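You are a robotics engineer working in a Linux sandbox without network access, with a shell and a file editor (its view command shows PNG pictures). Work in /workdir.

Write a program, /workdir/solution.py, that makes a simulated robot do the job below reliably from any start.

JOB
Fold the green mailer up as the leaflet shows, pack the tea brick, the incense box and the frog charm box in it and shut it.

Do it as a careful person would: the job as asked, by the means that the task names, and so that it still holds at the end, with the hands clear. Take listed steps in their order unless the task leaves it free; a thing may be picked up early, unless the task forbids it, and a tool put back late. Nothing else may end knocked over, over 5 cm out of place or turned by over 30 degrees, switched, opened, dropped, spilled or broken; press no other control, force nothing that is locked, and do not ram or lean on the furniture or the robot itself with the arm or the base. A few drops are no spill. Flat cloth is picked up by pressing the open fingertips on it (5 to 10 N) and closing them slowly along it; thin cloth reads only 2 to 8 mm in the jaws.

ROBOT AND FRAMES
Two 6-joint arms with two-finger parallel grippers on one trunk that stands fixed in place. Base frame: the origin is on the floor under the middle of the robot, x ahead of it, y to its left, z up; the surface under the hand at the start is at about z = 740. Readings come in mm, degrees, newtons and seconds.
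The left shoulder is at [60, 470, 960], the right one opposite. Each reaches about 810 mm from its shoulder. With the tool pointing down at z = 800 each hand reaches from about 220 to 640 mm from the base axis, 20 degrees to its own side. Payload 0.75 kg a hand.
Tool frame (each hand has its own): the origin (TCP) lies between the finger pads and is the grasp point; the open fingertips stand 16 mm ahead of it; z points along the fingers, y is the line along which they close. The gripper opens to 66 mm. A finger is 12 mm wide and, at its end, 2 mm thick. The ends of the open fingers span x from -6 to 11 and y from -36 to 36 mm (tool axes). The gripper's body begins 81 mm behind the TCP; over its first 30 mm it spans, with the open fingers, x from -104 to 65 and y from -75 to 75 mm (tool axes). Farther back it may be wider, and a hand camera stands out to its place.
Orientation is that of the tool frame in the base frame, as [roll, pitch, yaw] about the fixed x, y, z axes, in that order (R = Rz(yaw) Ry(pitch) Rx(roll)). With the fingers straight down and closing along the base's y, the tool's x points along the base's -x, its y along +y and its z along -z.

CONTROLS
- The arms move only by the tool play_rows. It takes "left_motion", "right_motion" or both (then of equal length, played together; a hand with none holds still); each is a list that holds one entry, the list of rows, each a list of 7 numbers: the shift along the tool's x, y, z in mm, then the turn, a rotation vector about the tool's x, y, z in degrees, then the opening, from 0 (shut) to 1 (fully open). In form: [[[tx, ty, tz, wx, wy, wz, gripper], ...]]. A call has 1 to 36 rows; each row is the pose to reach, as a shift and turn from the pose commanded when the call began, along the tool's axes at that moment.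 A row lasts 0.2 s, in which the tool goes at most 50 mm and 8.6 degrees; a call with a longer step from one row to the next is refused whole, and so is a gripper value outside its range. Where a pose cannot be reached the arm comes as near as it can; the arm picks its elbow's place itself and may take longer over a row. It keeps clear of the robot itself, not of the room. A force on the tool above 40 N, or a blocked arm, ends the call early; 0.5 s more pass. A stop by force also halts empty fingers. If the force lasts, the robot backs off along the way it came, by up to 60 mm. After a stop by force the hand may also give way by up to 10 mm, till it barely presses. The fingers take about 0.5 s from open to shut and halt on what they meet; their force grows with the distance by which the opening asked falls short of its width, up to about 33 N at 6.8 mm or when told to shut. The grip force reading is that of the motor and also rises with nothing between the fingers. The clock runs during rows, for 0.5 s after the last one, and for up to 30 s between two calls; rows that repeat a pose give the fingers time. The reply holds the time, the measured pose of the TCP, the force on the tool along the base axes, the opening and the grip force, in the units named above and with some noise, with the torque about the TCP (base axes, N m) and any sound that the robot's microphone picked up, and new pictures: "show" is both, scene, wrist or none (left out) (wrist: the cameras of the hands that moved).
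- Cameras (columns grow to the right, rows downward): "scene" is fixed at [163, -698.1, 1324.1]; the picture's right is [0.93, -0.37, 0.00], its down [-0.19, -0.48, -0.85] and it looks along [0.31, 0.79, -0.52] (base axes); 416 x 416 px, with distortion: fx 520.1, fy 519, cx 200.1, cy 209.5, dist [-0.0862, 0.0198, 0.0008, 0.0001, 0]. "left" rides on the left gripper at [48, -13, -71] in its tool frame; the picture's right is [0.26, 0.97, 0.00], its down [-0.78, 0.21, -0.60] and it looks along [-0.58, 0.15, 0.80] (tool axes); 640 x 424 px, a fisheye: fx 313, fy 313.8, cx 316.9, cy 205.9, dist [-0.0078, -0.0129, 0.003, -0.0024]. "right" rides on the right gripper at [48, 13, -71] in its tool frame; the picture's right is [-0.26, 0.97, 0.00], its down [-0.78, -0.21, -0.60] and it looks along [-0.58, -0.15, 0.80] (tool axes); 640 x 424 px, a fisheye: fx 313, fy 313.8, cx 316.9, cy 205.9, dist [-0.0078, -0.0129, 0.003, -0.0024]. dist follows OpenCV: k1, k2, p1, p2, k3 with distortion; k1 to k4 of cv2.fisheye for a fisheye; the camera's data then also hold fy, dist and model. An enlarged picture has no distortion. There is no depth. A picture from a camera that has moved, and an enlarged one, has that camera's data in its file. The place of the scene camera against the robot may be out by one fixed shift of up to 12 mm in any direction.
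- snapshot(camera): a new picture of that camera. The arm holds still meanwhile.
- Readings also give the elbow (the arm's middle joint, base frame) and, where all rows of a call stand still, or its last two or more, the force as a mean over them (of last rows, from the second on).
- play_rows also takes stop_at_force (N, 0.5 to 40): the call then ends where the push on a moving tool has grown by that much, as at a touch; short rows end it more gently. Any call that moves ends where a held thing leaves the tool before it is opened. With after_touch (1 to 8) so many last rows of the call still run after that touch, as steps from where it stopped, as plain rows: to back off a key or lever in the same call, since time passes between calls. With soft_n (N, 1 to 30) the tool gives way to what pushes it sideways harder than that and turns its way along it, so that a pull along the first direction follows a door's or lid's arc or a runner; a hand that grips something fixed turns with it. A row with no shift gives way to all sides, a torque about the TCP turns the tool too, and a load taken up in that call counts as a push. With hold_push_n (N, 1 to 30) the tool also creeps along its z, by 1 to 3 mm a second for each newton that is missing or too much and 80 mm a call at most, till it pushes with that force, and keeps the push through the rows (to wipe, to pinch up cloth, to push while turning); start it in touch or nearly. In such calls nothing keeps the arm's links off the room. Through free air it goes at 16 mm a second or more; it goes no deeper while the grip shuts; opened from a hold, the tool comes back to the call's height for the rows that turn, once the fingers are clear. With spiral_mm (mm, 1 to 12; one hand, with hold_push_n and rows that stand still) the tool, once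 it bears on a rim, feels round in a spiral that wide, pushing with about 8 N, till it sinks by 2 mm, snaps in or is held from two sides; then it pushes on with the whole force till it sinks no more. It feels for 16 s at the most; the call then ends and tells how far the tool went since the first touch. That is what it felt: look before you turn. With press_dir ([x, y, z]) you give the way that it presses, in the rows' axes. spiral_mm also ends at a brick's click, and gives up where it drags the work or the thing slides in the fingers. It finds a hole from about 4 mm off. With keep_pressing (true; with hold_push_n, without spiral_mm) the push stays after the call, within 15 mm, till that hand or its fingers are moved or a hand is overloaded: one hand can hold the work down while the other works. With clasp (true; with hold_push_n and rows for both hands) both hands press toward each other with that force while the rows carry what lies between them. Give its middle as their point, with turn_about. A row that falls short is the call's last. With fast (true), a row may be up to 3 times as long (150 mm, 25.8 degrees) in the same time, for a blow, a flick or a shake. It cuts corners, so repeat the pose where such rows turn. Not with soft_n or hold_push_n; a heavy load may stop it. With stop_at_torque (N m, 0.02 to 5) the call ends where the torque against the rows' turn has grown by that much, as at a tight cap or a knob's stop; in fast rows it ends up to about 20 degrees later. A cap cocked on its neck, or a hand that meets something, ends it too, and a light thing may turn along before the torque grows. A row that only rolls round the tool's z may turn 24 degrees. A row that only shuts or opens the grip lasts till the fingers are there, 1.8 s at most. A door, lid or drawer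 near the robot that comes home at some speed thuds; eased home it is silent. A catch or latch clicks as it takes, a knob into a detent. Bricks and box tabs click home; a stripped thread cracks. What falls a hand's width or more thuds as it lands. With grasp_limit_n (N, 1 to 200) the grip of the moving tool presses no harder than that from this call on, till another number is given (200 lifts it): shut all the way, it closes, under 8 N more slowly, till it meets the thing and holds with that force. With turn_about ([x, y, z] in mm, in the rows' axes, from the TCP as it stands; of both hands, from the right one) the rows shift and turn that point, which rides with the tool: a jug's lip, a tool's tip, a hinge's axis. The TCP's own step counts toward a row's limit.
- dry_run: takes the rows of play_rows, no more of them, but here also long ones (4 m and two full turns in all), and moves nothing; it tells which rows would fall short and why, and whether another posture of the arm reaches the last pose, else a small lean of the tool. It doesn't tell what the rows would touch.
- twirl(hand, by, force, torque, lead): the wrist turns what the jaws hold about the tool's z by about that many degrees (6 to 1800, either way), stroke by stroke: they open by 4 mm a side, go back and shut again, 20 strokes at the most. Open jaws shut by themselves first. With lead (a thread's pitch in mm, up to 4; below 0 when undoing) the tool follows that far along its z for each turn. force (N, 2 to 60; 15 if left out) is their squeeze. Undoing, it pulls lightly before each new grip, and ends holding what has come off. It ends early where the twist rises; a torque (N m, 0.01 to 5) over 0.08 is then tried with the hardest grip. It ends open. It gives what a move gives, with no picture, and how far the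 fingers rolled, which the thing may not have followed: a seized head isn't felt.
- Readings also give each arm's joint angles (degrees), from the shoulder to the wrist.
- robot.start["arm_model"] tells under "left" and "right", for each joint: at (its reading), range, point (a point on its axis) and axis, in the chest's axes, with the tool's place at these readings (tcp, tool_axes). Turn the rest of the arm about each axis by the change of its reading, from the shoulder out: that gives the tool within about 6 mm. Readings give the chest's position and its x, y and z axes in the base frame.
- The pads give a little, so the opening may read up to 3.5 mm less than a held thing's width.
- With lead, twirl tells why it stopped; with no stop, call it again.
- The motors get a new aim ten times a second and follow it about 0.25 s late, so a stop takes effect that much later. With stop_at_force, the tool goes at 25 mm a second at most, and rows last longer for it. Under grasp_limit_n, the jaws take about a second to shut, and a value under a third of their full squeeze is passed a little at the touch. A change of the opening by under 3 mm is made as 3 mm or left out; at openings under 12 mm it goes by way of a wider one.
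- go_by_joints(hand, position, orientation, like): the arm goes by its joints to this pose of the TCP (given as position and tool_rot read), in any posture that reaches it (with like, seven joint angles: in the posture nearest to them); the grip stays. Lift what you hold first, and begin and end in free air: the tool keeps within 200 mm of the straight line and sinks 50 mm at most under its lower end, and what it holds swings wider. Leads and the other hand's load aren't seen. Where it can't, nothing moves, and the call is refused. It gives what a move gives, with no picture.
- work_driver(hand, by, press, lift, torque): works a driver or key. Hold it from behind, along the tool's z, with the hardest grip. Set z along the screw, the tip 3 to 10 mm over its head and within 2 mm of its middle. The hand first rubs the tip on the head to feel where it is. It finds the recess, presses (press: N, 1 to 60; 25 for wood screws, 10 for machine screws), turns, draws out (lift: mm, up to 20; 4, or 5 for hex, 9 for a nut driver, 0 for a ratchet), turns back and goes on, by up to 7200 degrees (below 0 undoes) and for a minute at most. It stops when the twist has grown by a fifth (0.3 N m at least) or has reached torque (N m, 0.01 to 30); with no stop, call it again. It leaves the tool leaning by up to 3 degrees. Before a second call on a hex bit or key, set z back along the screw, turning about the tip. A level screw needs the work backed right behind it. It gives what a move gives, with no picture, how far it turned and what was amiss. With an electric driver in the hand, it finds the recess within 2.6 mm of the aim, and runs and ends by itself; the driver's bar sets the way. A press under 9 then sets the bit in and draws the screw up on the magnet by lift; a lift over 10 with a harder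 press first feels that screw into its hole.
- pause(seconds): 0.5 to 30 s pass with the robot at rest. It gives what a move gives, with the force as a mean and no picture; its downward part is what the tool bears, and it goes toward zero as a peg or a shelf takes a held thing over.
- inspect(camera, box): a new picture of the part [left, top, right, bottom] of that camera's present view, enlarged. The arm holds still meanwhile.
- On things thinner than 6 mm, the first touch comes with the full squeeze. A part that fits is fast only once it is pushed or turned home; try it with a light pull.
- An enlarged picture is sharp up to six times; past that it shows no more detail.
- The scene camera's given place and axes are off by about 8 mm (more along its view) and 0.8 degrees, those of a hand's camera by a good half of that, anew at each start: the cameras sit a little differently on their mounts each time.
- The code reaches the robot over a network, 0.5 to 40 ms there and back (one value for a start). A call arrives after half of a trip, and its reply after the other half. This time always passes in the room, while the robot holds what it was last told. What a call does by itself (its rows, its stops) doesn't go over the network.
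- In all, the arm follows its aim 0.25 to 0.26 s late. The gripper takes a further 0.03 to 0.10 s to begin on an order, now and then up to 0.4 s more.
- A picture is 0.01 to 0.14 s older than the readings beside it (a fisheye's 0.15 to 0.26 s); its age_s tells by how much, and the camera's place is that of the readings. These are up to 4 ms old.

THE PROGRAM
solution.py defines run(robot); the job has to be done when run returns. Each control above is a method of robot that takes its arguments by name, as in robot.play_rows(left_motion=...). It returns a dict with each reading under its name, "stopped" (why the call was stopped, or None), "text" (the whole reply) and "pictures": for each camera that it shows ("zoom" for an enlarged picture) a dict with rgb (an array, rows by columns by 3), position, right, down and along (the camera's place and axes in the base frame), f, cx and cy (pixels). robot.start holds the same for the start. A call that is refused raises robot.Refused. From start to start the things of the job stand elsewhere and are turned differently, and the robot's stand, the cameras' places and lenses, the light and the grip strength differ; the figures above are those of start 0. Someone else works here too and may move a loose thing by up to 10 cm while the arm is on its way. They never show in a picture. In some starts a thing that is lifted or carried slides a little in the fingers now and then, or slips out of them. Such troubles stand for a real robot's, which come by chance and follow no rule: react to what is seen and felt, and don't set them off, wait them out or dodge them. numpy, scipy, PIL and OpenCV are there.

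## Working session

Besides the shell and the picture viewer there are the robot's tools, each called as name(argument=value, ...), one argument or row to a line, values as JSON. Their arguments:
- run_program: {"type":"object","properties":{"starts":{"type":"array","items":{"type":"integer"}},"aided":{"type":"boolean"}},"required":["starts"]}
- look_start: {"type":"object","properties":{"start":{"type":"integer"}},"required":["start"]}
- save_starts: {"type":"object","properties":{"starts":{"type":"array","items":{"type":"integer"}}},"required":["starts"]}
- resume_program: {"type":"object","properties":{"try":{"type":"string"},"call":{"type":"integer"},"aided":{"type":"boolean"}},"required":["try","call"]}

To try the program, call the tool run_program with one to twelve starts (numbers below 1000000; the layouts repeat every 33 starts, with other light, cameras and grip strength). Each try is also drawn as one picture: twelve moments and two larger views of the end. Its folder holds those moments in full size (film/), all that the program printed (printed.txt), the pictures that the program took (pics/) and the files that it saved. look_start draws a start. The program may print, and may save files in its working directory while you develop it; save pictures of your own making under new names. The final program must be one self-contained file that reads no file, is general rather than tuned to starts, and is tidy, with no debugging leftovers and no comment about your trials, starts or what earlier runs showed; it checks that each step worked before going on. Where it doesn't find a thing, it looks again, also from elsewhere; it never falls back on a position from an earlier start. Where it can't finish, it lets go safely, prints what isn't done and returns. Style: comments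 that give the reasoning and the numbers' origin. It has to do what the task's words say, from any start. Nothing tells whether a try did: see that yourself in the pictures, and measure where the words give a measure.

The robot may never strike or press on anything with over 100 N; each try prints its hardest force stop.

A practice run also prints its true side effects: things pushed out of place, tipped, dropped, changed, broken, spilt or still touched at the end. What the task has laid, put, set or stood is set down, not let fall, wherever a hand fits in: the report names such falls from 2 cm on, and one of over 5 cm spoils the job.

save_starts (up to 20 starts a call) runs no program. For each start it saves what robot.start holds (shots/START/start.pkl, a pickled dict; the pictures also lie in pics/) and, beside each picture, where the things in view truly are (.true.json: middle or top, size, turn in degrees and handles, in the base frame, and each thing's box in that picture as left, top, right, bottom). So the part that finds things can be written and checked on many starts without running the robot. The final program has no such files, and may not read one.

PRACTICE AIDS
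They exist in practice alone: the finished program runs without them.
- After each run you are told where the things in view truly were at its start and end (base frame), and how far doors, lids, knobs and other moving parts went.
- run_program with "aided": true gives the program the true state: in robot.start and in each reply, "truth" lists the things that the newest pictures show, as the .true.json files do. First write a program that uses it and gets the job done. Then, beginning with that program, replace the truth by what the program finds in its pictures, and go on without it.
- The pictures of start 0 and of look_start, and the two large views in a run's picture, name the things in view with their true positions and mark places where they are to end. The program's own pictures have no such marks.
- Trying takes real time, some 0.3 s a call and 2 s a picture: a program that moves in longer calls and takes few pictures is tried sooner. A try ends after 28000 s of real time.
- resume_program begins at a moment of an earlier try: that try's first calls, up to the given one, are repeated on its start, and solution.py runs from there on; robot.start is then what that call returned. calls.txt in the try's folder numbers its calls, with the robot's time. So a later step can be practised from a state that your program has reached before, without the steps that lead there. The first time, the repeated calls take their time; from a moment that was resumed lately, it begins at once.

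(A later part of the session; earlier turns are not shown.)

```bash
cd /workdir/src; sed -i 's/self.obstacles(arm, PANELS))/hand_points(*self.other.pose(self.other.goal), self.other.grip))/' g_fold.py;  M=385,8,0 python3 dry.py t3.py; ST=053/squeezed ./mk.sh t3.py
```

```text
   choose (1, -22) 15.538317663077295
back       left ease/deck/hand/table [ 46  66  50 105] right ease/deck/hand/table [25 55 28 83]
   choose (-1, 10) 10.0
front      right ease/deck/hand/table [39 59 22 99]
end        left ease/deck/hand/table [ 46  66  24 105]
cpu 1053_start22 ['squeezed 297']
```

resume_program(
  try="053_start22",
  call=297,
  aided=true,
)

```text
start 22: the program ran to its end; ended at 709 s after 14 calls; force stops 0; side effects: post box left side is still touched; post box left inner is still touched; picture: runs/055_start22/film.png
truly, at the start (base frame, mm): green mailer middle [340.0, 6.0, 741.0], turned -85.0 degrees; tea brick middle [444.0, 275.0, 748.0], turned 142.0 degrees; green mailer inside top [344.0, 7.0, 743.0], turned -85.0 degrees; incense box middle [358.0, -316.0, 748.0], turned 128.0 degrees; frog charm box middle [476.0, -252.0, 748.0], turned 73.0 degrees; green mailer left back ear middle [413.0, 120.0, 741.0], turned to 0.0 degrees (shut 90.0, open 0.0); green mailer left outer wall middle [329.0, 128.0, 741.0], turned to -0.0 degrees (shut 90.0, open 0.0); green mailer left wall top middle [326.0, 164.0, 741.0], turned to -0.0 degrees (shut 90.0, open 0.0); green mailer left inner wall middle [323.0, 200.0, 741.0], turned to -0.0 degrees (shut 90.0, open 0.0); green mailer left lid wing middle [496.0, 122.0, 741.0], turned to 0.0 degrees (shut 90.0, open 0.0); green mailer back wall middle [424.0, 14.0, 741.0], turned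 to -0.0 degrees (shut 90.0, open 0.0); green mailer left front ear middle [248.0, 106.0, 741.0], turned to -0.0 degrees (shut 90.0, open 0.0); green mailer lid middle [506.0, 21.0, 741.0], turned to -0.0 degrees (shut 90.0, open 0.0); green mailer front wall middle [257.0, -1.0, 741.0], turned to 0.0 degrees (shut 90.0, open 0.0); green mailer right inner wall middle [358.0, -188.0, 741.0], turned to -0.0 degrees (shut 90.0, open 0.0); green mailer tuck flap middle [584.0, 28.0, 741.0], turned to -0.0 degrees (shut 90.0, open 0.0)
truly, at the end (base frame, mm): green mailer middle [383.0, 6.0, 741.0], turned -92.0 degrees; tea brick middle [444.0, 275.0, 748.0], turned 142.0 degrees; green mailer inside top [387.0, 6.0, 743.0], turned -92.0 degrees; incense box middle [358.0, -316.0, 748.0], turned 128.0 degrees; frog charm box middle [476.0, -252.0, 748.0], turned 73.0 degrees; green mailer left inner wall middle [386.0, 88.0, 777.0], turned to 100.1 degrees (shut 90.0, open 0.0); green mailer left outer wall middle [386.0, 95.0, 775.0], turned to 89.9 degrees (shut 90.0, open 0.0); green mailer left wall top middle [386.0, 91.0, 809.0], turned to 80.3 degrees (shut 90.0, open 0.0); green mailer left front ear middle [343.0, 93.0, 780.0], turned to 89.4 degrees (shut 90.0, open 0.0); green mailer left back ear middle [428.0, 90.0, 780.0], turned to 89.4 degrees (shut 90.0, open 0.0); green mailer right back ear middle [422.0, -87.0, 779.0], turned to 72.3 degrees (shut 90.0, open 0.0); green mailer right lid wing middle [473.0, -99.0, 848.0], turned to 0.0 degrees (shut 90.0, open 0.0); green mailer right wall top middle [376.0, -152.0, 742.0], turned to 0.3 degrees (shut 90.0, open 0.0); green mailer right outer wall middle [378.0, -115.0, 742.0], turned to 0.0 degrees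 (shut 90.0, open 0.0); green mailer right inner wall middle [375.0, -188.0, 742.0], turned to -0.0 degrees (shut 90.0, open 0.0); green mailer front wall middle [319.0, 9.0, 772.0], turned to 66.5 degrees (shut 90.0, open 0.0)
truly, parts that move: green mailer left back ear turns from 90 (shut) to 0 (open) degrees: 0 at the start, 0 to 90 on the way, 89.4 at the end; green mailer left outer wall turns from 90 (shut) to 0 (open) degrees: -0 at the start, -0 to 90.3 on the way, 89.9 at the end; green mailer left wall top turns from 90 (shut) to 0 (open) degrees: -0 at the start, -0 to 80.3 on the way, 80.3 at the end; green mailer left inner wall turns from 90 (shut) to 0 (open) degrees: -0 at the start, -0 to 108.2 on the way, 100.1 at the end; green mailer left lid wing turns from 90 (shut) to 0 (open) degrees: 0 at the start, 0 to 0.1 on the way, 0.1 at the end; green mailer back wall turns from 90 (shut) to 0 (open) degrees: -0 at the start, -0 to 67.3 on the way, 67.3 at the end; green mailer left front ear turns from 90 (shut) to 0 (open) degrees: -0 at the start, -0 to 90 on the way, 89.4 at the end; green mailer lid turns from 90 (shut) to 0 (open) degrees: -0 at the start, -0 to 0.2 on the way, 0.2 at the end
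   choose (300, 0) 24.6
! 301 ['heard: click']
half at 37.4 114.2 31.5 miss 4.2 2.6 1.4 F 4 0 0 gap 0.0 25.0 | o 3.8 0.9 6.9 F -0 -3 16 | m 382.4 6.8 -2.3 0.0 front=66.5 FE+=89.3 BE+=89.3 S+=89.7 T+=80.3 I+=100.1 BE-=45.6
in at 24.3 64.7 28.4 miss -2.5 2.0 -0.9 F -2 2 1 gap 0.0 25.0 | o 3.9 0.9 6.9 F -1 -3 17 | m 382.4 6.5 -2.3 0.0 back=67.3 FE+=89.4 BE+=89.4 S+=89.8 T+=80.3 I+=100.1 FE-=-1.2 BE-=136.2
in own -3,2,-1 oth 4,1,7 m 382 7 -2 0 | front=66 back=67 FE+=89 BE+=89 S+=90 T+=80 I+=100 BE-=136
rest own 0,0,3 oth 4,1,7 m 383 6 -2 0 | front=66 back=67 FE+=89 BE+=89 S+=90 T+=80 I+=100 BE-=72
   choose (300, 0) 6.0
FAIL 310 Trouble('no free way for the right hand') ['trial:1289', 'fold_ear:1073', 'approach:710', 'swing:692']
ERR own 0,0,3 oth 4,1,7 m 383 6 -2 0 | front=66 FE+=89 BE+=89 S+=90 T+=80 I+=100 BE-=72
```

```bash
cd /workdir/src; python3 - <<'E'
s=open('g_fold.py').read()
a=s.index("        for k, part in enumerate((rise[1:]"); b=s.index("    def stand_wall")
s=s[:a]+'''        self.go(arm, *rise[1:], *over, speed=10)
        self.peek('over')
        self.go(arm, *[over[-1].moved(grip=0)] * 3, grasp_limit_n=8)
        self.peek('squeezed')
        self.go(arm, *[over[-1].moved(grip=0, push=-10 * UP)] * 3)
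        self.expect({('side', 1): 90, ('top', 1): 72, inner: 108, ('front ear', 1): 90, ('back ear', 1): 90})

'''+s[b:]
open('g_fold.py','w').write(s)
E
cat > t3.py <<'E'
INNERF=Flap([('top',1),('inner',1)],('inner',1),(22,INNER_END))
def trial(b):
    dry=hasattr(b,'acc')
    if dry: b.expect({'front':69,'back':67,('front ear',1):68,('back ear',1):68})
    b.face(-1); b.fold_ear('back',138); b.fold_ear('front',138); b.mark('ears4')
    b.face(1); b.scoop(INNERF,70,[(12,10)],9); b.locate(); b.raise_side(); b.locate(); b.roll(); b.lift_off(b.other,90*UP); b.mark('clamped')
    b.face(-1)
    b.stand_wall('back'); b.show('back'); b.stand_wall('front'); b.show('front')
    b.face(1)
    for f in (10,15,20,25,30): b.go(b.own,*[b.aim(b.own).moved(push=-f*UP)]*2); b.peek(f)
    b.go(b.own,*[b.aim(b.own).moved(grip=.6,push=NONE)]*3); b.lift_off(b.own,90*UP); b.peek('lifted'); b.show('end',cams=(b.own,)); b.mark('one')
E
M=385,8,0 python3 dry.py t3.py; ST=050/ears ./mk.sh t3.py
```

```text
   choose (300, 0) 23.971509331227104
   pin (0, -40) [-0.  0. -1.]
in         right ease/deck/hand/table [ 26 139  33  15] left ease/deck/hand/table [35 89 50 89]
rest       right ease/deck/hand/table [ 26 139  33  28]
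   choose (300, 0) 13.564632389283052
in         right ease/deck/hand/table [ 1  8 35 16]
rest       right ease/deck/hand/table [ 41 104  35  28]
   choose (-90, 0) 32.0
   pin (12, 10) [ 0.1  0.2 -1. ]
rest       left ease/deck/hand/table [35 89 46 78] right ease/deck/hand/table [ 1 92 50 75]
   choose (90, -12) 27.638959075017375
   pin (10, -50) [ 0.2 -0.  -1. ]
   pin (0, -110) [-0.3  0.5 -0.8]
   choose (1, -30) 13.59325772413846
back       right ease/deck/hand/table [ 0 29 29 30] left ease/deck/hand/table [ 1 66  8 65]
   choose (-1, 10) 10.0
front      right ease/deck/hand/table [33 35 20 99]
end        left ease/deck/hand/table [ 46  66  22 104]
cpu 8050_start22 ['ears 228']
```

resume_program(
  try="050_start22",
  call=228,
  aided=true,
)

```text
start 22: the program ran to its end; ended at 836 s after 125 calls; force stops 0; side effects: post box right inner is still touched; post box left side is still touched; post box left inner is still touched; picture: runs/056_start22/film.png
truly, at the start (base frame, mm): green mailer middle [340.0, 6.0, 741.0], turned -85.0 degrees; tea brick middle [444.0, 275.0, 748.0], turned 142.0 degrees; green mailer inside top [344.0, 7.0, 743.0], turned -85.0 degrees; incense box middle [358.0, -316.0, 748.0], turned 128.0 degrees; frog charm box middle [476.0, -252.0, 748.0], turned 73.0 degrees; green mailer left back ear middle [413.0, 120.0, 741.0], turned to 0.0 degrees (shut 90.0, open 0.0); green mailer left outer wall middle [329.0, 128.0, 741.0], turned to -0.0 degrees (shut 90.0, open 0.0); green mailer left wall top middle [326.0, 164.0, 741.0], turned to -0.0 degrees (shut 90.0, open 0.0); green mailer left inner wall middle [323.0, 200.0, 741.0], turned to -0.0 degrees (shut 90.0, open 0.0); green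 mailer left lid wing middle [496.0, 122.0, 741.0], turned to 0.0 degrees (shut 90.0, open 0.0); green mailer back wall middle [424.0, 14.0, 741.0], turned to -0.0 degrees (shut 90.0, open 0.0); green mailer left front ear middle [248.0, 106.0, 741.0], turned to -0.0 degrees (shut 90.0, open 0.0); green mailer lid middle [506.0, 21.0, 741.0], turned to -0.0 degrees (shut 90.0, open 0.0); green mailer front wall middle [257.0, -1.0, 741.0], turned to 0.0 degrees (shut 90.0, open 0.0); green mailer right inner wall middle [358.0, -188.0, 741.0], turned to -0.0 degrees (shut 90.0, open 0.0); green mailer tuck flap middle [584.0, 28.0, 741.0], turned to -0.0 degrees (shut 90.0, open 0.0)
truly, at the end (base frame, mm): green mailer middle [300.0, 47.0, 821.0], turned -120.0 degrees; tea brick middle [444.0, 275.0, 748.0], turned 142.0 degrees; green mailer inside top [303.0, 47.0, 818.0], turned -120.0 degrees; incense box middle [358.0, -316.0, 748.0], turned 128.0 degrees; frog charm box middle [476.0, -252.0, 748.0], turned 73.0 degrees; green mailer left inner wall middle [379.0, 73.0, 857.0], turned to 72.5 degrees (shut 90.0, open 0.0); green mailer left wall top middle [401.0, 97.0, 866.0], turned to 47.1 degrees (shut 90.0, open 0.0); green mailer left outer wall middle [371.0, 111.0, 851.0], turned to 78.3 degrees (shut 90.0, open 0.0); green mailer left front ear middle [353.0, 104.0, 890.0], turned to 84.1 degrees (shut 90.0, open 0.0); green mailer left back ear middle [391.0, 100.0, 812.0], turned to 83.6 degrees (shut 90.0, open 0.0); green mailer right lid wing middle [373.0, -98.0, 750.0], turned to -1.2 degrees (shut 90.0, open 0.0); green mailer front wall middle [296.0, 34.0, 890.0], turned to 67.7 degrees (shut 90.0, open 0.0); green mailer right back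 ear middle [303.0, -54.0, 777.0], turned to 69.0 degrees (shut 90.0, open 0.0); green mailer lid middle [423.0, -11.0, 770.0], turned to -1.1 degrees (shut 90.0, open 0.0); green mailer back wall middle [351.0, 29.0, 774.0], turned to 64.5 degrees (shut 90.0, open 0.0); green mailer left lid wing middle [472.0, 75.0, 789.0], turned to 0.1 degrees (shut 90.0, open 0.0)
truly, parts that move: green mailer left back ear turns from 90 (shut) to 0 (open) degrees: 0 at the start, -13.9 to 126 on the way, 83.6 at the end; green mailer left outer wall turns from 90 (shut) to 0 (open) degrees: -0 at the start, -0 to 90.4 on the way, 78.3 at the end; green mailer left wall top turns from 90 (shut) to 0 (open) degrees: -0 at the start, -0 to 78.6 on the way, 47.1 at the end; green mailer left inner wall turns from 90 (shut) to 0 (open) degrees: -0 at the start, -0 to 111.9 on the way, 72.5 at the end; green mailer left lid wing turns from 90 (shut) to 0 (open) degrees: 0 at the start, 0 to 0.1 on the way, 0.1 at the end; green mailer back wall turns from 90 (shut) to 0 (open) degrees: -0 at the start, -0 to 143 on the way, 64.5 at the end; green mailer left front ear turns from 90 (shut) to 0 (open) degrees: -0 at the start, -7.4 to 129.7 on the way, 84.1 at the end; green mailer lid turns from 90 (shut) to 0 (open) degrees: -0 at the start, -1.1 to 8.8 on the way, -1.1 at the end
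93.0 FE-=69.0 BE-=70.5
pulled at 22.8 99.6 31.7 miss 9.2 1.3 10.7 F 2 4 10 gap 2.8 32.0 | o 3.3 0.7 5.0 F 2 0 9 | m 383.4 5.9 -0.2 0.0 front=66.7 FE+=89.1 BE+=89.2 S+=89.3 T+=73.7 I+=98.8 FE-=69.0 BE-=71.9
left at -6.0 103.4 78.4 miss 0.8 -1.1 1.3 F 1 -1 -1 gap 26.8 0.0 | o 3.3 0.4 4.6 F 1 -0 10 | m 383.4 5.9 -0.2 0.0 front=66.7 FE+=89.2 BE+=89.2 S+=89.4 T+=72.4 I+=101.1 FE-=69.0 BE-=69.4
back own 1,-1,1 oth 3,0,5 m 383 6 -0 0 | front=67 FE+=89 BE+=89 S+=89 T+=72 I+=101 FE-=69 BE-=69
   choose (-1, 10) 10.0
pinch at -26.7 99.3 34.2 miss -0.1 0.8 -1.5 F 1 0 -1 gap 1.9 31.5 | o 3.1 -0.6 3.5 F -0 -3 8 | m 383.4 5.9 -0.2 0.0 front=67.5 FE+=89.3 BE+=89.3 S+=89.6 T+=70.0 I+=106.1 FE-=69.9 BE-=69.4
pulled at -17.4 95.2 32.8 miss -3.8 -3.3 11.8 F -7 8 18 gap 3.7 32.1 | o 4.4 -3.6 2.2 F 2 -2 8 | m 386.6 8.0 1.0 0.0 front=71.5 back=70.5 FE+=89.4 BE+=89.4 S+=89.8 T+=69.5 I+=110.5 FE-=75.6 BE-=69.4
left at -2.9 98.7 83.2 miss 1.0 -2.0 3.1 F -3 3 -1 gap 26.6 0.0 | o 3.9 -3.0 1.8 F 3 -0 8 | m 386.8 7.4 1.3 0.0 front=71.1 back=70.4 FE+=89.4 BE+=89.4 S+=89.9 T+=68.0 I+=111.9 FE-=69.1 BE-=69.4 W-=-1.2
front own 1,-2,3 oth 4,-3,2 m 387 7 1 0 | front=71 back=70 FE+=89 BE+=89 S+=90 T+=68 I+=112 FE-=69 BE-=69
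10 at 3.6 85.5 29.2 miss 3.9 3.0 1.8 F 2 1 9 gap 8.9 6.0 | o 0.8 2.1 3.5 F -2 -3 0 | m 386.8 7.4 1.3 0.0 front=70.9 back=70.3 FE+=89.4 BE+=89.4 S+=89.9 T+=68.0 I+=111.9 FE-=69.1 BE-=69.4 W-=-1.2
15 at 2.9 85.7 27.6 miss 3.2 3.3 0.1 F 3 -0 9 gap 9.0 6.4 | o 0.9 2.5 3.8 F -3 -2 -1 | m 386.8 7.4 1.3 0.0 front=70.8 back=70.3 FE+=89.4 BE+=89.4 S+=89.9 T+=68.0 I+=111.9 FE-=69.1 BE-=69.4 W-=-1.2
20 at 0.1 86.2 21.2 miss 0.5 3.8 -6.2 F 2 -1 9 gap 9.1 6.8 | o 1.0 2.6 4.0 F -1 -2 -0 | m 384.8 8.0 0.8 0.0 front=70.7 back=70.3 FE+=89.4 BE+=89.4 S+=89.9 T+=68.0 I+=111.9 FE-=69.0 BE-=69.3 W-=-1.2
25 at -3.2 87.6 13.9 miss -2.9 5.2 -13.5 F 2 -1 10 gap 9.0 6.4 | o 0.9 2.7 4.1 F 1 1 0 | m 382.6 9.4 0.3 0.0 front=70.6 back=70.3 FE+=89.4 BE+=89.4 S+=89.9 T+=68.0 I+=111.9 FE-=69.0 BE-=69.3 W-=-1.2
30 at -5.1 88.4 10.3 miss -4.8 6.0 -17.1 F 3 -4 8 gap 9.0 7.0 | o 0.8 2.6 4.1 F 2 0 1 | m 381.6 10.4 0.3 0.0 front=70.6 back=70.2 FE+=89.4 BE+=89.4 S+=89.9 T+=68.1 I+=111.9 FE-=69.0 BE-=69.3 W-=-1.2
lifted at -0.0 83.2 119.2 miss 0.3 0.7 1.8 F 1 -1 -0 gap 39.6 0.5 | o 0.5 2.6 3.9 F 1 1 -0 | m 301.0 46.3 -25.4 67.0 front=67.7 back=64.5 lid=-1.1 FE+=84.1 BE+=83.6 S+=78.3 T+=47.1 I+=72.5 BE-=69.0 W-=-1.2
end own 0,1,2 oth 1,3,4 m 301 46 -25 67 | front=68 back=64 FE+=84 BE+=84 S+=78 T+=47 I+=72 BE-=69
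```

```bash
cd /workdir; head -c 5200 runs/056_start22/printed.txt | cut -c1-230; cat runs/056_start22/marks.txt; dev/v.sh 4 400 'v*back*' 'v*front*' 'v*end*'
```

```text
   choose (300, 0) 24.0
   pin (0, -40) [-0.  0. -1.]
   press [-1. -2. 21.]
half at 37.5 112.9 29.6 miss 4.5 1.4 -0.4 F 5 -1 -0 gap 0.0 24.9 | o 0.4 -0.0 0.1 F -1 -2 22 | m 382.6 5.6 -0.3 0.0 front=68.9 back=82.8 FE+=68.2 BE+=66.8 FE-=-1.2 BE-=39.3
in at 25.4 65.1 27.2 miss -1.4 2.4 -2.2 F -1 1 -0 gap 0.0 25.0 | o 0.5 -0.0 0.1 F -0 -2 22 | m 382.6 5.6 -0.3 0.0 front=68.9 back=67.9 FE+=68.2 BE+=66.8 T+=0.7 FE-=-1.2 BE-=131.2
in own -1,2,-2 oth 1,-0,0 m 383 6 -0 0 | front=69 back=68 FE+=68 BE+=67 BE-=131
rest own -0,1,1 oth 0,-0,0 m 383 6 -0 0 | front=69 back=68 FE+=68 BE+=67 BE-=69
   choose (330, 0) 13.3
half at -37.0 113.7 27.9 miss -4.1 2.1 -2.0 F -4 3 -0 gap 0.0 25.1 | o 0.5 -0.1 0.1 F -1 -1 22 | m 382.6 5.6 -0.3 0.0 front=89.8 back=67.5 FE+=68.2 BE+=66.8 T+=0.7 FE-=37.9 BE-=69.4
in at -25.2 63.6 29.1 miss 1.6 0.8 -0.3 F 2 0 -1 gap 0.0 25.2 | o 0.5 0.1 0.0 F -1 0 22 | m 382.6 5.6 -0.3 0.0 front=68.7 back=67.5 FE+=68.2 BE+=66.8 T+=0.7 FE-=131.2 BE-=69.4
in own 2,1,-0 oth 0,0,0 m 383 6 -0 0 | front=69 back=68 FE+=68 BE+=67 FE-=131 BE-=69
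rest own 1,-0,-1 oth 0,0,0 m 383 6 -0 0 | front=69 back=68 FE+=68 BE+=67 FE-=69 BE-=69
   choose (90, 0) 32.0
   pin (12, 10) [ 0.1  0.2 -1. ]
   press [ 5.  8. 29.]
   press [ 1. -1.  5.]
loaded at 21.6 204.8 4.0 miss -0.9 3.2 -0.4 F -1 12 10 gap 41.2 5.1 | o 0.3 -0.5 -0.3 F 1 -4 26 | m 382.6 5.0 -0.2 0.0 front=68.7 back=67.5 FE+=68.1 BE+=66.8 FE-=69.0 BE-=69.3
up at 16.8 157.4 61.9 miss -5.7 0.4 -8.4 F -4 5 -1 gap 3.5 4.3 | o 0.2 -0.7 -0.2 F 1 -3 25 | m 382.6 4.7 -0.3 0.0 front=68.7 back=67.5 FE+=68.1 BE+=66.8 S+=15.3 T+=29.1 I+=42.5 FE-=69.0 BE-=69.3
rest own 1,1,2 oth 0,-1,-0 m 383 5 -0 0 | front=69 back=68 FE+=68 BE+=67 T+=10 I+=18 FE-=69 BE-=69
   choose (90, -12) 25.0
   pin (10, -50) [ 0.2 -0.  -1. ]
   press [-0. -2. 26.]
part at 23.6 146.2 81.2 miss 1.6 1.6 0.6 F 0 1 -2 gap 65.9 0.0 | o 0.1 -0.7 -0.5 F -1 -3 27 | m 383.4 5.0 -0.2 0.0 front=68.7 back=67.5 FE+=68.1 BE+=66.8 S+=17.0 T+=20.0 I+=30.4 FE-=69.0 BE-=69.3
part at 21.9 41.0 106.7 miss -0.1 1.2 1.0 F 1 -0 -0 gap 33.0 0.1 | o 0.1 -0.7 -0.5 F -1 -2 27 | m 383.4 5.0 -0.2 0.0 front=67.1 back=65.1 BE+=85.0 S+=81.0 T+=26.9 I+=39.4 FE-=69.0 BE-=69.3
part at 22.6 147.3 154.6 miss 0.6 1.3 2.0 F 0 0 1 gap 65.0 0.1 | o 0.1 -0.6 -0.5 F 0 -1 27 | m 383.3 5.1 -0.1 0.0 front=67.1 back=65.1 T+=11.9 I+=19.4 FE-=69.0 BE-=69.3
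   pin (0, -110) [-0.3  0.5 -0.8]
   press [ 0.  3. 24.]
over at 3.8 80.4 34.0 miss 3.8 -2.9 6.6 F 1 -0 5 gap 16.6 10.4 | o 0.1 -0.4 -0.5 F 0 1 25 | m 383.6 5.9 -0.2 0.0 front=66.7 FE+=89.7 BE+=89.7 S+=90.1 T+=78.6 I+=89.5 FE-=69.0 BE-=69.3
squeezed at 3.9 80.6 34.0 miss 3.9 -2.7 6.6 F 1 -0 5 gap 16.4 9.1 | o 0.0 -0.4 -0.5 F 0 3 24 | m 383.6 5.9 -0.2 0.0 front=66.7 FE+=89.5 BE+=89.5 S+=90.0 T+=78.5 I+=89.8 FE-=69.0 BE-=69.3
   choose (1, -22) 15.7
pinch at 27.0 99.7 35.0 miss -0.7 1.4 -1.5 F -2 3 -2 gap 1.9 31.5 | o 3.5 1.2 5.6 F 0 -1 9 | m 383.6 5.9 -0.2 0.0 front=66.7 FE+=89.0 BE+=88.9 S+=88.9 T+=77.5 I+=93.0 FE-=69.0 BE-=70.5
pulled at 22.8 99.6 31.7 miss 9.2 1.3 10.7 F 2 4 10 gap 2.8 32.0 | o 3.3 0.7 5.0 F 2 0 9 | m 383.4 5.9 -0.2 0.0 front=66.7 FE+=89.1 BE+=89.2 S+=89.3 T+=73.7 I+=98.8 FE-=69.0 BE-=71.9
left at -6.0 103.4 78.4 miss 0.8 -1.1 1.3 F 1 -1 -1 gap 26.8 0.0 | o 3.3 0.4 4.6 F 1 -0 10 | m 383.4 5.9 -0.2 0.0 front=66.7 FE+=89.2 BE+=89.2 S+=89.4 T+=72.4 I+=101.1 FE-=69.0 BE-=69.4
back own 1,-1,1 oth 3,0,5 m 383 6 -0 0 | front=67 FE+=89 BE+=89 S+=89 T+=72 I+=101 FE-=69 BE-=69
   choose (-1, 10) 10.0
pinch at -26.7 99.3 34.2 miss -0.1 0.8 -1.5 F 1 0 -1 gap 1.9 31.5 | o 3.1 -0.6 3.5 F -0 -3 8 | m 383.4 5.9 -0.2 0.0 front=67.5 FE+=89.3 BE+=89.3 S+=89.6 T+=70.0 I+=106.1 FE-=69.9 BE-=69.4
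pulled at -17.4 95.2 32.8 miss -3.8 -3.3 11.8 F -7 8 18 gap 3.7 32.1 | o 4.4 -3.6 2.2 F 2 -2 8 | m 386.6 8.0 1.0 0.0 front=71.5 back=70.5 FE+=89.4 BE+=89.4 S+=89.8 T+=69.5 I+=110.5 FE-=75.6 BE-=69.4
left at -2.9 98.7 83.2 miss 1.0 -2.0 3.1 F -3 3 -1 gap 26.6 0.0 | o 3.9 -3.0 1.8 F 3 -0 8 | m 386.8 7.4 1.3 0.0 front=71.1 back=70.4 FE+=89.4 BE+=89.4 S+=89.9 T+=68.0 I+=111.9 FE-=69.1 BE-=69.4 W-=-1.2
front own 1,-2,3 oth 4,-3,2 m 387 7 1 0 | front=71 back=70 FE+=89 BE+=89 S+=90 T+=68 I+=112 FE-=69 BE-=69
10 at 3.6 85.5 29.2 miss 3.9 3.0 1.8 F 2 1 9 gap 8.9 6.0 | o 0.8 2.1 3.5 F -2 -3 0 | m 386.8 7.4 1.3 0.0 front=70.9 back=70.3 FE+=89.4 BE+=89.4 S+=89.9 T+=68.0 I+=111.9 FE-=69.1 BE-=69.4 W-=-1.2
15 at 2.9 85.7 27.6 miss 3.2 3.3 0.1 F 3 -0 9 gap 9.0 6.4 | o 0.9 2.5 3.8 F -3 -2 -1 | m 386.8 7.4 1.3 0.0 front=70.8 back=70.3 FE+=89.4 BE+=89.4 S+=89.9 T+=68.0 I+=111.9 FE-=69.1 BE-=69.4 W-=-1.2
20 at 0.1 86.2 21.2 miss 0.5 3.8 -6.2 F 2 -1 9 gap 9.1 6.8 | o 1.0 2.6 4.0 F -1 -2 -0 | m 384.8 8.0 0.8 0.0 front=70.7 back=70.3 FE+=89.4 BE+=89.4 S+=89.9 T+=68.0 I+=111.9 FE-=69.0 BE-=69.3 W-=-1.2
25 at -3.2 87.6 13.9 miss -2.9 5.2 -13.5 F 2 -1 10 gap 9.0 6.4 | o 0.9 2.7 4.1 F 1 1 0 | m 382.6 9.4 0.3 0.0 front=70.6 back=70.3 FE+=89.4 BE+=89.4 S+=89.9 T+=68.0 I+=111.9 FE-=69.0 BE-=69.3 W-=-1.2
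30 at -5.1 88.4 10.3 miss -4.8 6.0 -17.1 F 3 -4 8 gap 9.0 7.0 | o 0.8 2.6 4.1 F 2 0 1 | m 381.6 10.4 0.3 0.0 front=70.6 back=70.2 FE+=89.4 BE+=89.4 S+=89.9 T+=68.1 I+=111.9 FE-=69.0 BE-=69.3 W-=-1.2
lifted at -0.0 83.2 119.2 miss 0.3 0.7 
ears4 255
clamped 316
one 353
```

View /workdir/tmp/s.png

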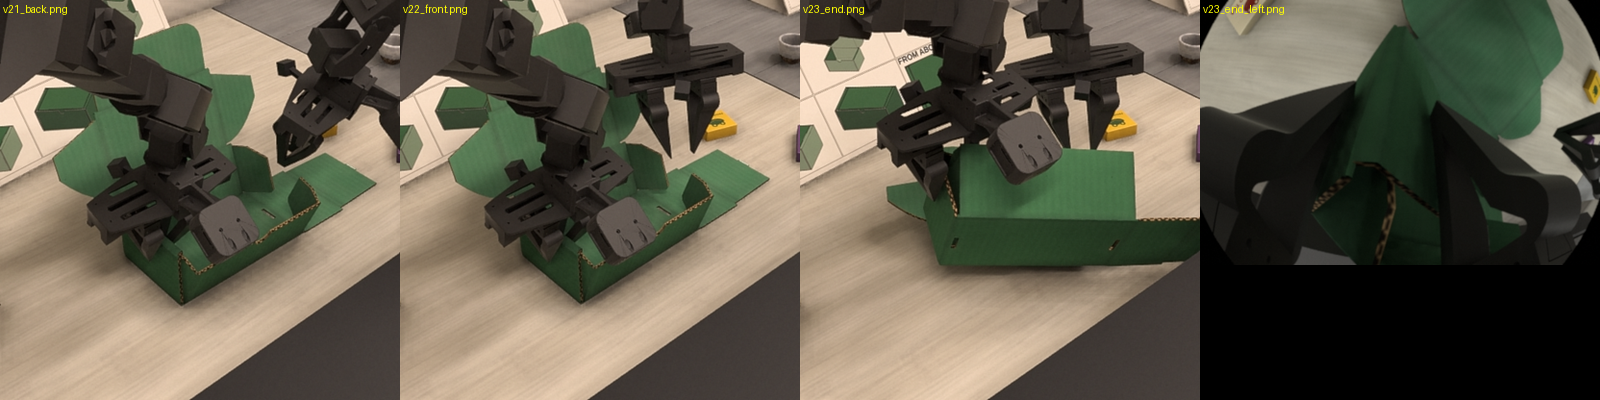

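```bash
cd /workdir/src
cat > t3.py <<'E'
def turn_front(b,arm,y):
    first=b.fold('front')
    def stroke(look,aside):
        def at(a,grip=0,depth=26): return b.riding('front',Pose((-117.8+depth,y,1.5),ry(-90)@upright(look,0,aside)),{'front':a}).moved(grip=grip)
        return [at(first,.5,-40),at(first,.5),at(first),at(first)],[at(a) for a in steps(first,96,3)],[at(90,.5)]*2+[at(90,.5,-40)]
    o={(l,a):stroke(l,a) for l in(90,-90) for a in(0,15,-15,30,-30)}
    return o[b.choose(arm,{k:sum(v,[]) for k,v in o.items()},['front'],hand_points(*b.arms[-arm.sign].pose(b.arms[-arm.sign].goal),0))]
def trial(b):
    dry=hasattr(b,'acc')
    if dry: b.expect({'front':66,'back':65,('front ear',1):89,('back ear',1):89,('top',1):80,('inner',1):100,('side',1):90,('front ear',-1):70,('back ear',-1):70})
    else:
        b.go(b.own,*[b.aim(b.own).moved(push=NONE)]*3,grasp_limit_n=200); b.peek('tight')
        for f in (10,15,20,25,30): b.go(b.own,*[b.aim(b.own).moved(push=-f*UP)]*2); b.peek(f)
        b.go(b.own,*[b.aim(b.own).moved(push=NONE)]*2,*[b.aim(b.own).moved(grip=.6,push=NONE)]*3); b.peek('open'); b.lift_off(b.own,90*UP); b.peek('lifted'); b.mark('click1')
    b.locate(); a,p,l=turn_front(b,b.own,40); b.pin([(10,-60),(0,-110),(0,-140)],a+p+l); b.locate()
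    b.approach(b.own,a+p+l); b.go(b.own,*a,speed=10); b.peek('pinch')
    for k in range(0,len(p),3): b.go(b.own,*p[k:k+3],speed=4); b.peek(k)
    b.go(b.own,*l,speed=8); b.peek('left'); b.show('end'); b.mark('front1')
E
M=385,8,0 python3 dry.py t3.py; ST=056/clamped ./mk.sh t3.py
```

```text
   choose (-90, 0) 25.546015669189256
   pin (0, -110) [-0.3  0.5 -0.8]
end        left ease/deck/hand/table [40 21 34 87] right ease/deck/hand/table [ 41 154  50  28]
cpu 2056_start22 ['clamped 316']
```

resume_program(
  try="056_start22",
  call=316,
  aided=true,
)

```text
start 22: the program ran to its end; ended at 836 s after 39 calls; force stops 0; side effects: post box right side is still touched; picture: runs/057_start22/film.png
truly, at the start (base frame, mm): green mailer middle [340.0, 6.0, 741.0], turned -85.0 degrees; tea brick middle [444.0, 275.0, 748.0], turned 142.0 degrees; green mailer inside top [344.0, 7.0, 743.0], turned -85.0 degrees; incense box middle [358.0, -316.0, 748.0], turned 128.0 degrees; frog charm box middle [476.0, -252.0, 748.0], turned 73.0 degrees; green mailer left back ear middle [413.0, 120.0, 741.0], turned to 0.0 degrees (shut 90.0, open 0.0); green mailer left outer wall middle [329.0, 128.0, 741.0], turned to -0.0 degrees (shut 90.0, open 0.0); green mailer left wall top middle [326.0, 164.0, 741.0], turned to -0.0 degrees (shut 90.0, open 0.0); green mailer left inner wall middle [323.0, 200.0, 741.0], turned to -0.0 degrees (shut 90.0, open 0.0); green mailer left lid wing middle [496.0, 122.0, 741.0], turned to 0.0 degrees (shut 90.0, open 0.0); green mailer back wall middle [424.0, 14.0, 741.0], turned to -0.0 degrees (shut 90.0, open 0.0); green mailer left front ear middle [248.0, 106.0, 741.0], turned to -0.0 degrees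 (shut 90.0, open 0.0); green mailer lid middle [506.0, 21.0, 741.0], turned to -0.0 degrees (shut 90.0, open 0.0); green mailer front wall middle [257.0, -1.0, 741.0], turned to 0.0 degrees (shut 90.0, open 0.0); green mailer right inner wall middle [358.0, -188.0, 741.0], turned to -0.0 degrees (shut 90.0, open 0.0); green mailer tuck flap middle [584.0, 28.0, 741.0], turned to -0.0 degrees (shut 90.0, open 0.0)
truly, at the end (base frame, mm): green mailer middle [394.0, 4.0, 742.0], turned -95.0 degrees; tea brick middle [444.0, 275.0, 748.0], turned 142.0 degrees; green mailer inside top [398.0, 3.0, 743.0], turned -95.0 degrees; incense box middle [358.0, -316.0, 748.0], turned 128.0 degrees; frog charm box middle [476.0, -252.0, 748.0], turned 73.0 degrees; green mailer right outer wall middle [384.0, -118.0, 741.0], turned to -0.0 degrees (shut 90.0, open 0.0); green mailer right wall top middle [381.0, -155.0, 741.0], turned to 0.2 degrees (shut 90.0, open 0.0); green mailer right front ear middle [348.0, -86.0, 778.0], turned to 68.8 degrees (shut 90.0, open 0.0); green mailer right back ear middle [431.0, -93.0, 779.0], turned to 69.1 degrees (shut 90.0, open 0.0); green mailer right inner wall middle [377.0, -190.0, 742.0], turned to -0.0 degrees (shut 90.0, open 0.0); green mailer front wall middle [336.0, 9.0, 774.0], turned to 76.0 degrees (shut 90.0, open 0.0); green mailer left inner wall middle [403.0, 104.0, 812.0], turned to 64.1 degrees (shut 90.0, open 0.0); green mailer left front ear middle [364.0, 97.0, 778.0], turned to 74.8 degrees (shut 90.0, open 0.0); green mailer right lid wing middle [484.0, -106.0, 846.0], turned to 0.0 degrees (shut 90.0, open 0.0); green mailer left wall top middle [405.0, 134.0, 796.0], turned to 43.3 degrees (shut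 90.0, open 0.0); green mailer back wall middle [459.0, -2.0, 772.0], turned to 65.0 degrees (shut 90.0, open 0.0)
truly, parts that move: green mailer left back ear turns from 90 (shut) to 0 (open) degrees: 0 at the start, 0 to 90.2 on the way, 86.2 at the end; green mailer left outer wall turns from 90 (shut) to 0 (open) degrees: -0 at the start, -0 to 90.4 on the way, 83.4 at the end; green mailer left wall top turns from 90 (shut) to 0 (open) degrees: -0 at the start, -0 to 78.6 on the way, 43.3 at the end; green mailer left inner wall turns from 90 (shut) to 0 (open) degrees: -0 at the start, -0 to 111 on the way, 64.1 at the end; green mailer left lid wing turns from 90 (shut) to 0 (open) degrees: 0 at the start, 0 to 0.1 on the way, 0.1 at the end; green mailer back wall turns from 90 (shut) to 0 (open) degrees: -0 at the start, -0 to 82.8 on the way, 65 at the end; green mailer left front ear turns from 90 (shut) to 0 (open) degrees: -0 at the start, -0 to 90.2 on the way, 74.8 at the end; green mailer lid turns from 90 (shut) to 0 (open) degrees: -0 at the start, -0 to 0.3 on the way, 0.2 at the end
8 FE+=89.4 BE+=89.4 S+=89.8 T+=69.1 I+=110.9 FE-=68.9 BE-=69.2
15 at 3.7 81.3 33.8 miss 3.7 -2.0 6.3 F 1 2 16 gap 8.4 19.5 | o 1.4 0.6 2.0 F 1 1 1 | m 383.8 2.4 -0.1 0.0 front=66.7 back=64.8 FE+=89.4 BE+=89.4 S+=89.7 T+=69.5 I+=110.5 FE-=68.9 BE-=69.2
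20 at 3.6 81.5 33.7 miss 3.6 -1.8 6.3 F 2 -2 20 gap 8.4 19.5 | o 1.3 0.7 2.1 F 1 1 -0 | m 383.8 2.4 -0.1 0.0 front=66.7 back=64.8 FE+=89.3 BE+=89.3 S+=89.7 T+=70.7 I+=109.4 FE-=68.9 BE-=69.2
25 at 3.5 81.6 33.2 miss 3.5 -1.7 5.8 F 4 -3 22 gap 8.5 19.7 | o 1.2 0.6 2.2 F 1 -1 -0 | m 383.8 2.4 -0.1 0.0 front=66.7 back=64.8 FE+=89.3 BE+=89.3 S+=89.6 T+=73.1 I+=107.0 FE-=68.9 BE-=69.2
30 at 3.4 81.8 32.7 miss 3.4 -1.5 5.3 F 5 -4 24 gap 8.5 19.8 | o 1.2 0.6 2.3 F 2 1 -1 | m 383.6 2.6 -0.3 0.0 front=66.7 back=64.8 FE+=89.2 BE+=89.2 S+=89.4 T+=78.3 I+=102.0 FE-=68.9 BE-=69.2
open at 2.1 82.2 32.0 miss 2.1 -1.1 4.6 F 2 -3 -0 gap 39.5 0.1 | o 1.2 0.7 2.4 F 1 -0 -1 | m 383.4 3.0 -0.2 0.0 front=66.7 back=64.8 FE+=89.1 BE+=89.1 S+=89.3 T+=78.2 I+=101.1 FE-=68.9 BE-=69.2
lifted at -1.0 83.0 119.2 miss -1.0 -0.3 1.8 F -2 3 -1 gap 39.5 0.0 | o 1.1 0.8 2.5 F 1 1 0 | m 383.3 3.0 -0.3 0.0 FE+=89.1 BE+=89.1 S+=89.3 T+=78.2 I+=101.1 FE-=68.9 BE-=69.2
   choose (-90, 15) 21.6
   pin (0, -110) [-0.3  0.6 -0.7]
   press [ 2.  1. 24.]
pinch at -66.1 40.2 38.4 miss 0.5 0.2 -1.2 F 2 -1 -3 gap 1.8 31.7 | o 0.0 -0.1 -0.4 F 2 1 23 | m 384.1 4.0 0.0 0.0 front=67.5 FE+=89.2 BE+=89.1 S+=89.4 T+=78.2 I+=101.1 FE-=68.9 BE-=69.2
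0 at -63.9 40.6 40.2 miss -3.3 0.6 -1.3 F -2 1 -0 gap 2.5 31.9 | o 0.0 0.0 -0.4 F 2 0 21 | m 384.6 4.2 -0.3 1.0 front=70.4 FE+=89.2 BE+=89.2 S+=89.4 T+=75.5 I+=103.7 FE-=68.9 BE-=69.2 S-=0.6
3 at -60.4 41.3 42.0 miss -5.9 1.3 -0.6 F -8 8 -0 gap 5.2 32.3 | o 0.6 0.2 -0.1 F 2 2 23 | m 387.4 4.4 -1.7 1.0 front=71.7 FE+=89.2 BE+=89.2 S+=89.5 T+=71.5 I+=107.6 FE-=68.9 BE-=69.2 S-=1.3
6 at -51.3 41.1 41.6 miss -3.1 1.1 -1.1 F -4 2 -4 gap 2.5 32.2 | o 0.7 -0.1 -0.3 F 3 2 22 | m 385.9 4.1 -0.8 0.0 front=87.2 FE+=88.6 BE+=86.1 S+=83.2 T+=44.7 I+=84.5 FE-=68.8 BE-=69.1
9 at -50.1 41.3 42.7 miss -3.9 1.3 0.2 F -5 6 1 gap 3.4 32.5 | o 1.0 -0.3 -0.2 F 2 1 23 | m 386.9 4.0 -1.2 0.0 front=87.1 FE+=88.6 BE+=86.2 S+=83.4 T+=44.5 I+=85.3 FE-=68.8 BE-=69.1
left at -51.3 39.4 110.4 miss -0.8 -0.6 1.6 F -1 1 -1 gap 32.8 0.0 | o 1.2 -0.6 -0.2 F 3 2 21 | m 394.1 3.7 -4.9 0.0 front=76.0 back=65.0 FE+=74.8 T+=43.3 I+=64.1 FE-=68.8 BE-=69.1
end own -1,-1,2 oth 1,-1,-0 m 394 4 -5 0 | front=76 back=65 FE+=75 BE+=86 S+=83 T+=43 I+=64 FE-=69 BE-=69
```

```bash
cd /workdir/src
cat ../runs/048_start22/marks.txt; cat > t3.py <<'E'
def trial(b):
    b.locate(); flap=Flap(['front'],'front',(-117.8,-55)); first=b.fold('front')-10
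    def stroke(stance):
        over=[(54,first-5,18),(54,104,18),(54,135,28),(54,145,35)]
        p=b.arc(flap,stance,over,.45); return [p[0].moved(50*UP)]+p
    S={s:stroke(s) for s in itertools.product((90,-90),(0,12,-12,24,-24))}; st=b.choose(b.own,S); p=S[st]
    b.pin([(0,-145),(10,-152)],p); b.approach(b.own,p); b.go(b.own,*p,speed=10); b.peek('145')
    for f in (5,10,15,20,25,30):
        a=b.true_folds().get('front',145)
        q=b.arc(flap,st,[(54,a+2,35)],.45)[0]; b.go(b.own,*[q.moved(push=f*flap.along(a+90))]*2); b.peek(f)
    b.show('hard')
    b.go(b.own,*p[::-1],speed=10); b.peek('rest'); b.show('rest')
E
ST=048/front ./mk.sh t3.py
```

```text
scooped 121
lifted 142
back 159
front 177048_start22 ['front 177']
```

resume_program(
  try="048_start22",
  call=177,
  aided=true,
)

```text
start 22: the program ran to its end; ended at 431 s after 20 calls; force stops 0; side effects: post box left side is still touched; picture: runs/058_start22/film.png
truly, at the start (base frame, mm): green mailer middle [340.0, 6.0, 741.0], turned -85.0 degrees; tea brick middle [444.0, 275.0, 748.0], turned 142.0 degrees; green mailer inside top [344.0, 7.0, 743.0], turned -85.0 degrees; incense box middle [358.0, -316.0, 748.0], turned 128.0 degrees; frog charm box middle [476.0, -252.0, 748.0], turned 73.0 degrees; green mailer left back ear middle [413.0, 120.0, 741.0], turned to 0.0 degrees (shut 90.0, open 0.0); green mailer left outer wall middle [329.0, 128.0, 741.0], turned to -0.0 degrees (shut 90.0, open 0.0); green mailer left wall top middle [326.0, 164.0, 741.0], turned to -0.0 degrees (shut 90.0, open 0.0); green mailer left inner wall middle [323.0, 200.0, 741.0], turned to -0.0 degrees (shut 90.0, open 0.0); green mailer left lid wing middle [496.0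, 122.0, 741.0], turned to 0.0 degrees (shut 90.0, open 0.0); green mailer back wall middle [424.0, 14.0, 741.0], turned to -0.0 degrees (shut 90.0, open 0.0); green mailer left front ear middle [248.0, 106.0, 741.0], turned to -0.0 degrees (shut 90.0, open 0.0); green mailer lid middle [506.0, 21.0, 741.0], turned to -0.0 degrees (shut 90.0, open 0.0); green mailer front wall middle [257.0, -1.0, 741.0], turned to 0.0 degrees (shut 90.0, open 0.0); green mailer right inner wall middle [358.0, -188.0, 741.0], turned to -0.0 degrees (shut 90.0, open 0.0); green mailer tuck flap middle [584.0, 28.0, 741.0], turned to -0.0 degrees (shut 90.0, open 0.0)
truly, at the end (base frame, mm): green mailer middle [355.0, 1.0, 742.0], turned -135.0 degrees; tea brick middle [444.0, 275.0, 748.0], turned 142.0 degrees; green mailer inside top [358.0, -1.0, 743.0], turned -135.0 degrees; incense box middle [358.0, -316.0, 748.0], turned 128.0 degrees; frog charm box middle [476.0, -252.0, 748.0], turned 73.0 degrees; green mailer left wall top middle [467.0, 114.0, 741.0], turned to 0.7 degrees (shut 90.0, open 0.0); green mailer left outer wall middle [441.0, 88.0, 741.0], turned to -0.0 degrees (shut 90.0, open 0.0); green mailer left inner wall middle [492.0, 140.0, 742.0], turned to -0.0 degrees (shut 90.0, open 0.0); green mailer left front ear middle [384.0, 121.0, 772.0], turned to -25.3 degrees (shut 90.0, open 0.0); green mailer left back ear middle [473.0, 36.0, 772.0], turned to -1.2 degrees (shut 90.0, open 0.0); green mailer front wall middle [316.0, 40.0, 774.0], turned to 82.6 degrees (shut 90.0, open 0.0); green mailer left lid wing middle [482.0, 19.0, 854.0], turned to 0.1 degrees (shut 90.0, open 0.0); green mailer lid middle [411.0, -53.0, 854.0], turned to 1.2 degrees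 (shut 90.0, open 0.0); green mailer back wall middle [397.0, -40.0, 774.0], turned to 75.9 degrees (shut 90.0, open 0.0); green mailer right front ear middle [236.0, -28.0, 772.0], turned to -25.3 degrees (shut 90.0, open 0.0); green mailer tuck flap middle [421.0, -63.0, 931.0], turned to 7.0 degrees (shut 90.0, open 0.0)
truly, parts that move: green mailer left back ear turns from 90 (shut) to 0 (open) degrees: 0 at the start, -13.9 to 0.1 on the way, -1.2 at the end; green mailer left outer wall turns from 90 (shut) to 0 (open) degrees: -0 at the start, -0 to 0.4 on the way, -0 at the end; green mailer left wall top turns from 90 (shut) to 0 (open) degrees: -0 at the start, -0 to 0.7 on the way, 0.7 at the end; green mailer left inner wall turns from 90 (shut) to 0 (open) degrees: -0 at the start, -0 to -0 on the way, -0 at the end; green mailer left lid wing turns from 90 (shut) to 0 (open) degrees: 0 at the start, 0 to 0.1 on the way, 0.1 at the end; green mailer back wall turns from 90 (shut) to 0 (open) degrees: -0 at the start, -0 to 143 on the way, 75.9 at the end; green mailer left front ear turns from 90 (shut) to 0 (open) degrees: -0 at the start, -49.1 to -0 on the way, -25.3 at the end; green mailer lid turns from 90 (shut) to 0 (open) degrees: -0 at the start, -0 to 8.8 on the way, 1.2 at the end
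   choose (-90, -24) 21.3
145 at -2.4 -56.4 48.1 miss -6.8 -1.4 5.1 F -0 3 2 gap 29.8 0.9 | o 0.1 -0.1 -0.5 F 0 0 22 | m 352.9 3.4 -45.9 0.0 front=136.0 back=76.0 lid=1.2 FE+=-1.9 BE+=-1.2 T+=0.7 FE-=-1.8 BE-=-1.2
5 at -0.6 -55.1 48.8 miss -0.7 -0.1 0.8 F -0 7 3 gap 29.8 1.1 | o 0.2 -0.2 -0.5 F 1 1 22 | m 352.9 3.1 -45.7 0.0 front=136.6 back=76.0 lid=1.2 FE+=-2.6 BE+=-1.2 T+=0.7 FE-=-2.5 BE-=-1.2
10 at 2.2 -54.8 48.4 miss 1.7 0.2 0.8 F -2 7 4 gap 30.0 1.5 | o 0.2 -0.2 -0.5 F 2 0 22 | m 353.3 3.0 -45.5 0.0 front=139.0 back=76.0 lid=1.2 FE+=-5.5 BE+=-1.2 T+=0.7 FE-=-5.3 BE-=-1.2
15 at 6.8 -55.0 45.0 miss 4.7 -0.0 -0.9 F -9 -1 10 gap 29.3 0.1 | o 0.3 -0.3 -0.5 F 2 1 20 | m 354.9 1.6 -44.8 0.0 front=143.2 back=75.9 lid=1.2 FE+=-12.2 BE+=-1.2 T+=0.7 FE-=-12.2 BE-=-1.2
20 at 9.2 -55.2 42.3 miss 4.6 -0.2 -0.6 F -12 -2 12 gap 29.5 0.5 | o 0.4 -0.3 -0.6 F -0 1 23 | m 354.9 1.6 -44.8 0.0 front=147.4 back=75.9 lid=1.2 FE+=-22.9 BE+=-1.2 T+=0.7 FE-=-22.9 BE-=-1.2
25 at 10.9 -55.2 39.4 miss 4.0 -0.2 -0.3 F -12 -3 18 gap 29.4 0.0 | o 0.5 -0.3 -0.5 F 0 1 23 | m 354.9 1.6 -44.8 0.0 front=150.8 back=75.9 lid=1.2 FE+=-33.2 BE+=-1.2 T+=0.7 FE-=-33.2 BE-=-1.2
30 at 12.9 -55.4 35.8 miss 4.4 -0.4 -1.1 F -13 -2 20 gap 29.3 0.0 | o 0.5 -0.3 -0.5 F 0 0 22 | m 355.0 1.3 -44.7 0.0 front=155.2 back=75.9 lid=1.2 FE+=-48.8 BE+=-1.2 T+=0.7 FE-=-48.8 BE-=-1.2
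hard own 4,-0,-1 oth 0,-0,-1 m 355 1 -45 0 | front=155 back=76 FE+=-49 FE-=-49
rest at -64.5 -55.3 99.7 miss 0.2 -0.3 -2.4 F -4 -8 -1 gap 29.4 0.0 | o 0.2 -0.2 -0.5 F 0 -0 22 | m 355.0 1.3 -44.7 0.0 front=82.6 back=75.9 lid=1.2 tuck=7.0 FE+=-25.3 BE+=-1.2 T+=0.7 FE-=-25.3
rest own 0,-0,-2 oth 0,-0,-0 m 355 1 -45 0 | front=83 back=76 tuck=7 FE+=-25 FE-=-25
```

```bash
cd /workdir/src
cat ../runs/057_start22/marks.txt; cat > lib.py <<'E'
def turn_front(b,arm,y):
    first=b.fold('front')
    def stroke(look,aside):
        def at(a,grip=0,depth=26): return b.riding('front',Pose((-117.8+depth,y,1.5),ry(-90)@upright(look,0,aside)),{'front':a}).moved(grip=grip)
        return [at(first,.5,-40),at(first,.5),at(first),at(first)],[at(a) for a in steps(first,96,3)],[at(90,.5)]*2+[at(90,.5,-40)]
    o={(l,a):stroke(l,a) for l in(90,-90) for a in(0,15,-15,30,-30)}
    return o[b.choose(arm,{k:sum(v,[]) for k,v in o.items()},['front'],hand_points(*b.arms[-arm.sign].pose(b.arms[-arm.sign].goal),0))]
def press_top(b,forces=(4,8,12,16,20,25)):
    b.locate(); p=Pose((0,83,70),turn(-12*Y)@upright(270,0,0))
    b.approach(b.own,[p.moved(40*UP),p]); b.go(b.own,p.moved(10*UP)); b.go(b.own,p,speed=2); b.peek('touch')
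    for f in forces: b.go(b.own,*[p.moved(push=-f*UP)]*2); b.peek(f)
    b.lift_off(b.own); b.peek('off')
E
cat > t3.py <<'E'
def trial(b):
    dry=hasattr(b,'acc')
    if dry: b.expect({'front':66,'back':65,('front ear',1):89,('back ear',1):89,('top',1):80,('inner',1):100,('side',1):90,('front ear',-1):70,('back ear',-1):70})
    press_top(b); b.mark('click1')
    b.locate(); a,p,l=turn_front(b,b.own,40); b.pin([(10,-60),(0,-110),(0,-140)],a+p+l); b.locate()
    b.approach(b.own,a+p+l); b.go(b.own,*a,speed=10); b.peek('pinch')
    for k in range(0,len(p),3): b.go(b.own,*p[k:k+3],speed=4); b.peek(k)
    b.go(b.own,*l,speed=8); b.peek('left'); b.show('end'); b.mark('front1')
E
sed -i 's/cat z_dev.py "\$@"/cat z_dev.py lib.py "$@"/' mk.sh; sed -i "s#\['/workdir/src/z_dev.py'\]+sys#['/workdir/src/z_dev.py','/workdir/src/lib.py']+sys#" dry.py
python3 - <<'E'
s=open('z_dev.py').read()
s=s.replace("""' '.join(f'{short(k)}={v:.1f}' for k,v in s.true_folds(1).items() if abs(v)>.5))""","""s.changes())
    def changes(s):
        seen=s.__dict__.setdefault('seen',{}); new={k:v for k,v in s.true_folds(1).items() if abs(v-seen.get(k,0))>.7}; seen.update(new)
        return ' '.join(f'{short(k)}={v:.1f}' for k,v in new.items())""")
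s=s.replace("""'|',' '.join(f'{short(k)}={v:.0f}' for k,v in s.true_folds(3).items() if abs(v)>1.5))""","""'|',s.changes())""")
s=s.replace("""'| o',f(s.where(o).at-s.aim(o).at,1),'F',f(F@o.force),""","""'| oF',f(F@o.force),""")
open('z_dev.py','w').write(s)
E
M=385,8,0 python3 dry.py t3.py; ST=057/click1 ./mk.sh t3.py
```

```text
click1 333
front1 355
   choose (-90, 0) 25.546015669189256
   pin (0, -110) [-0.3  0.5 -0.8]
end        left ease/deck/hand/table [40 21 34 87] right ease/deck/hand/table [ 41 154  50  28]
cpu 2057_start22 ['click1 333']
```

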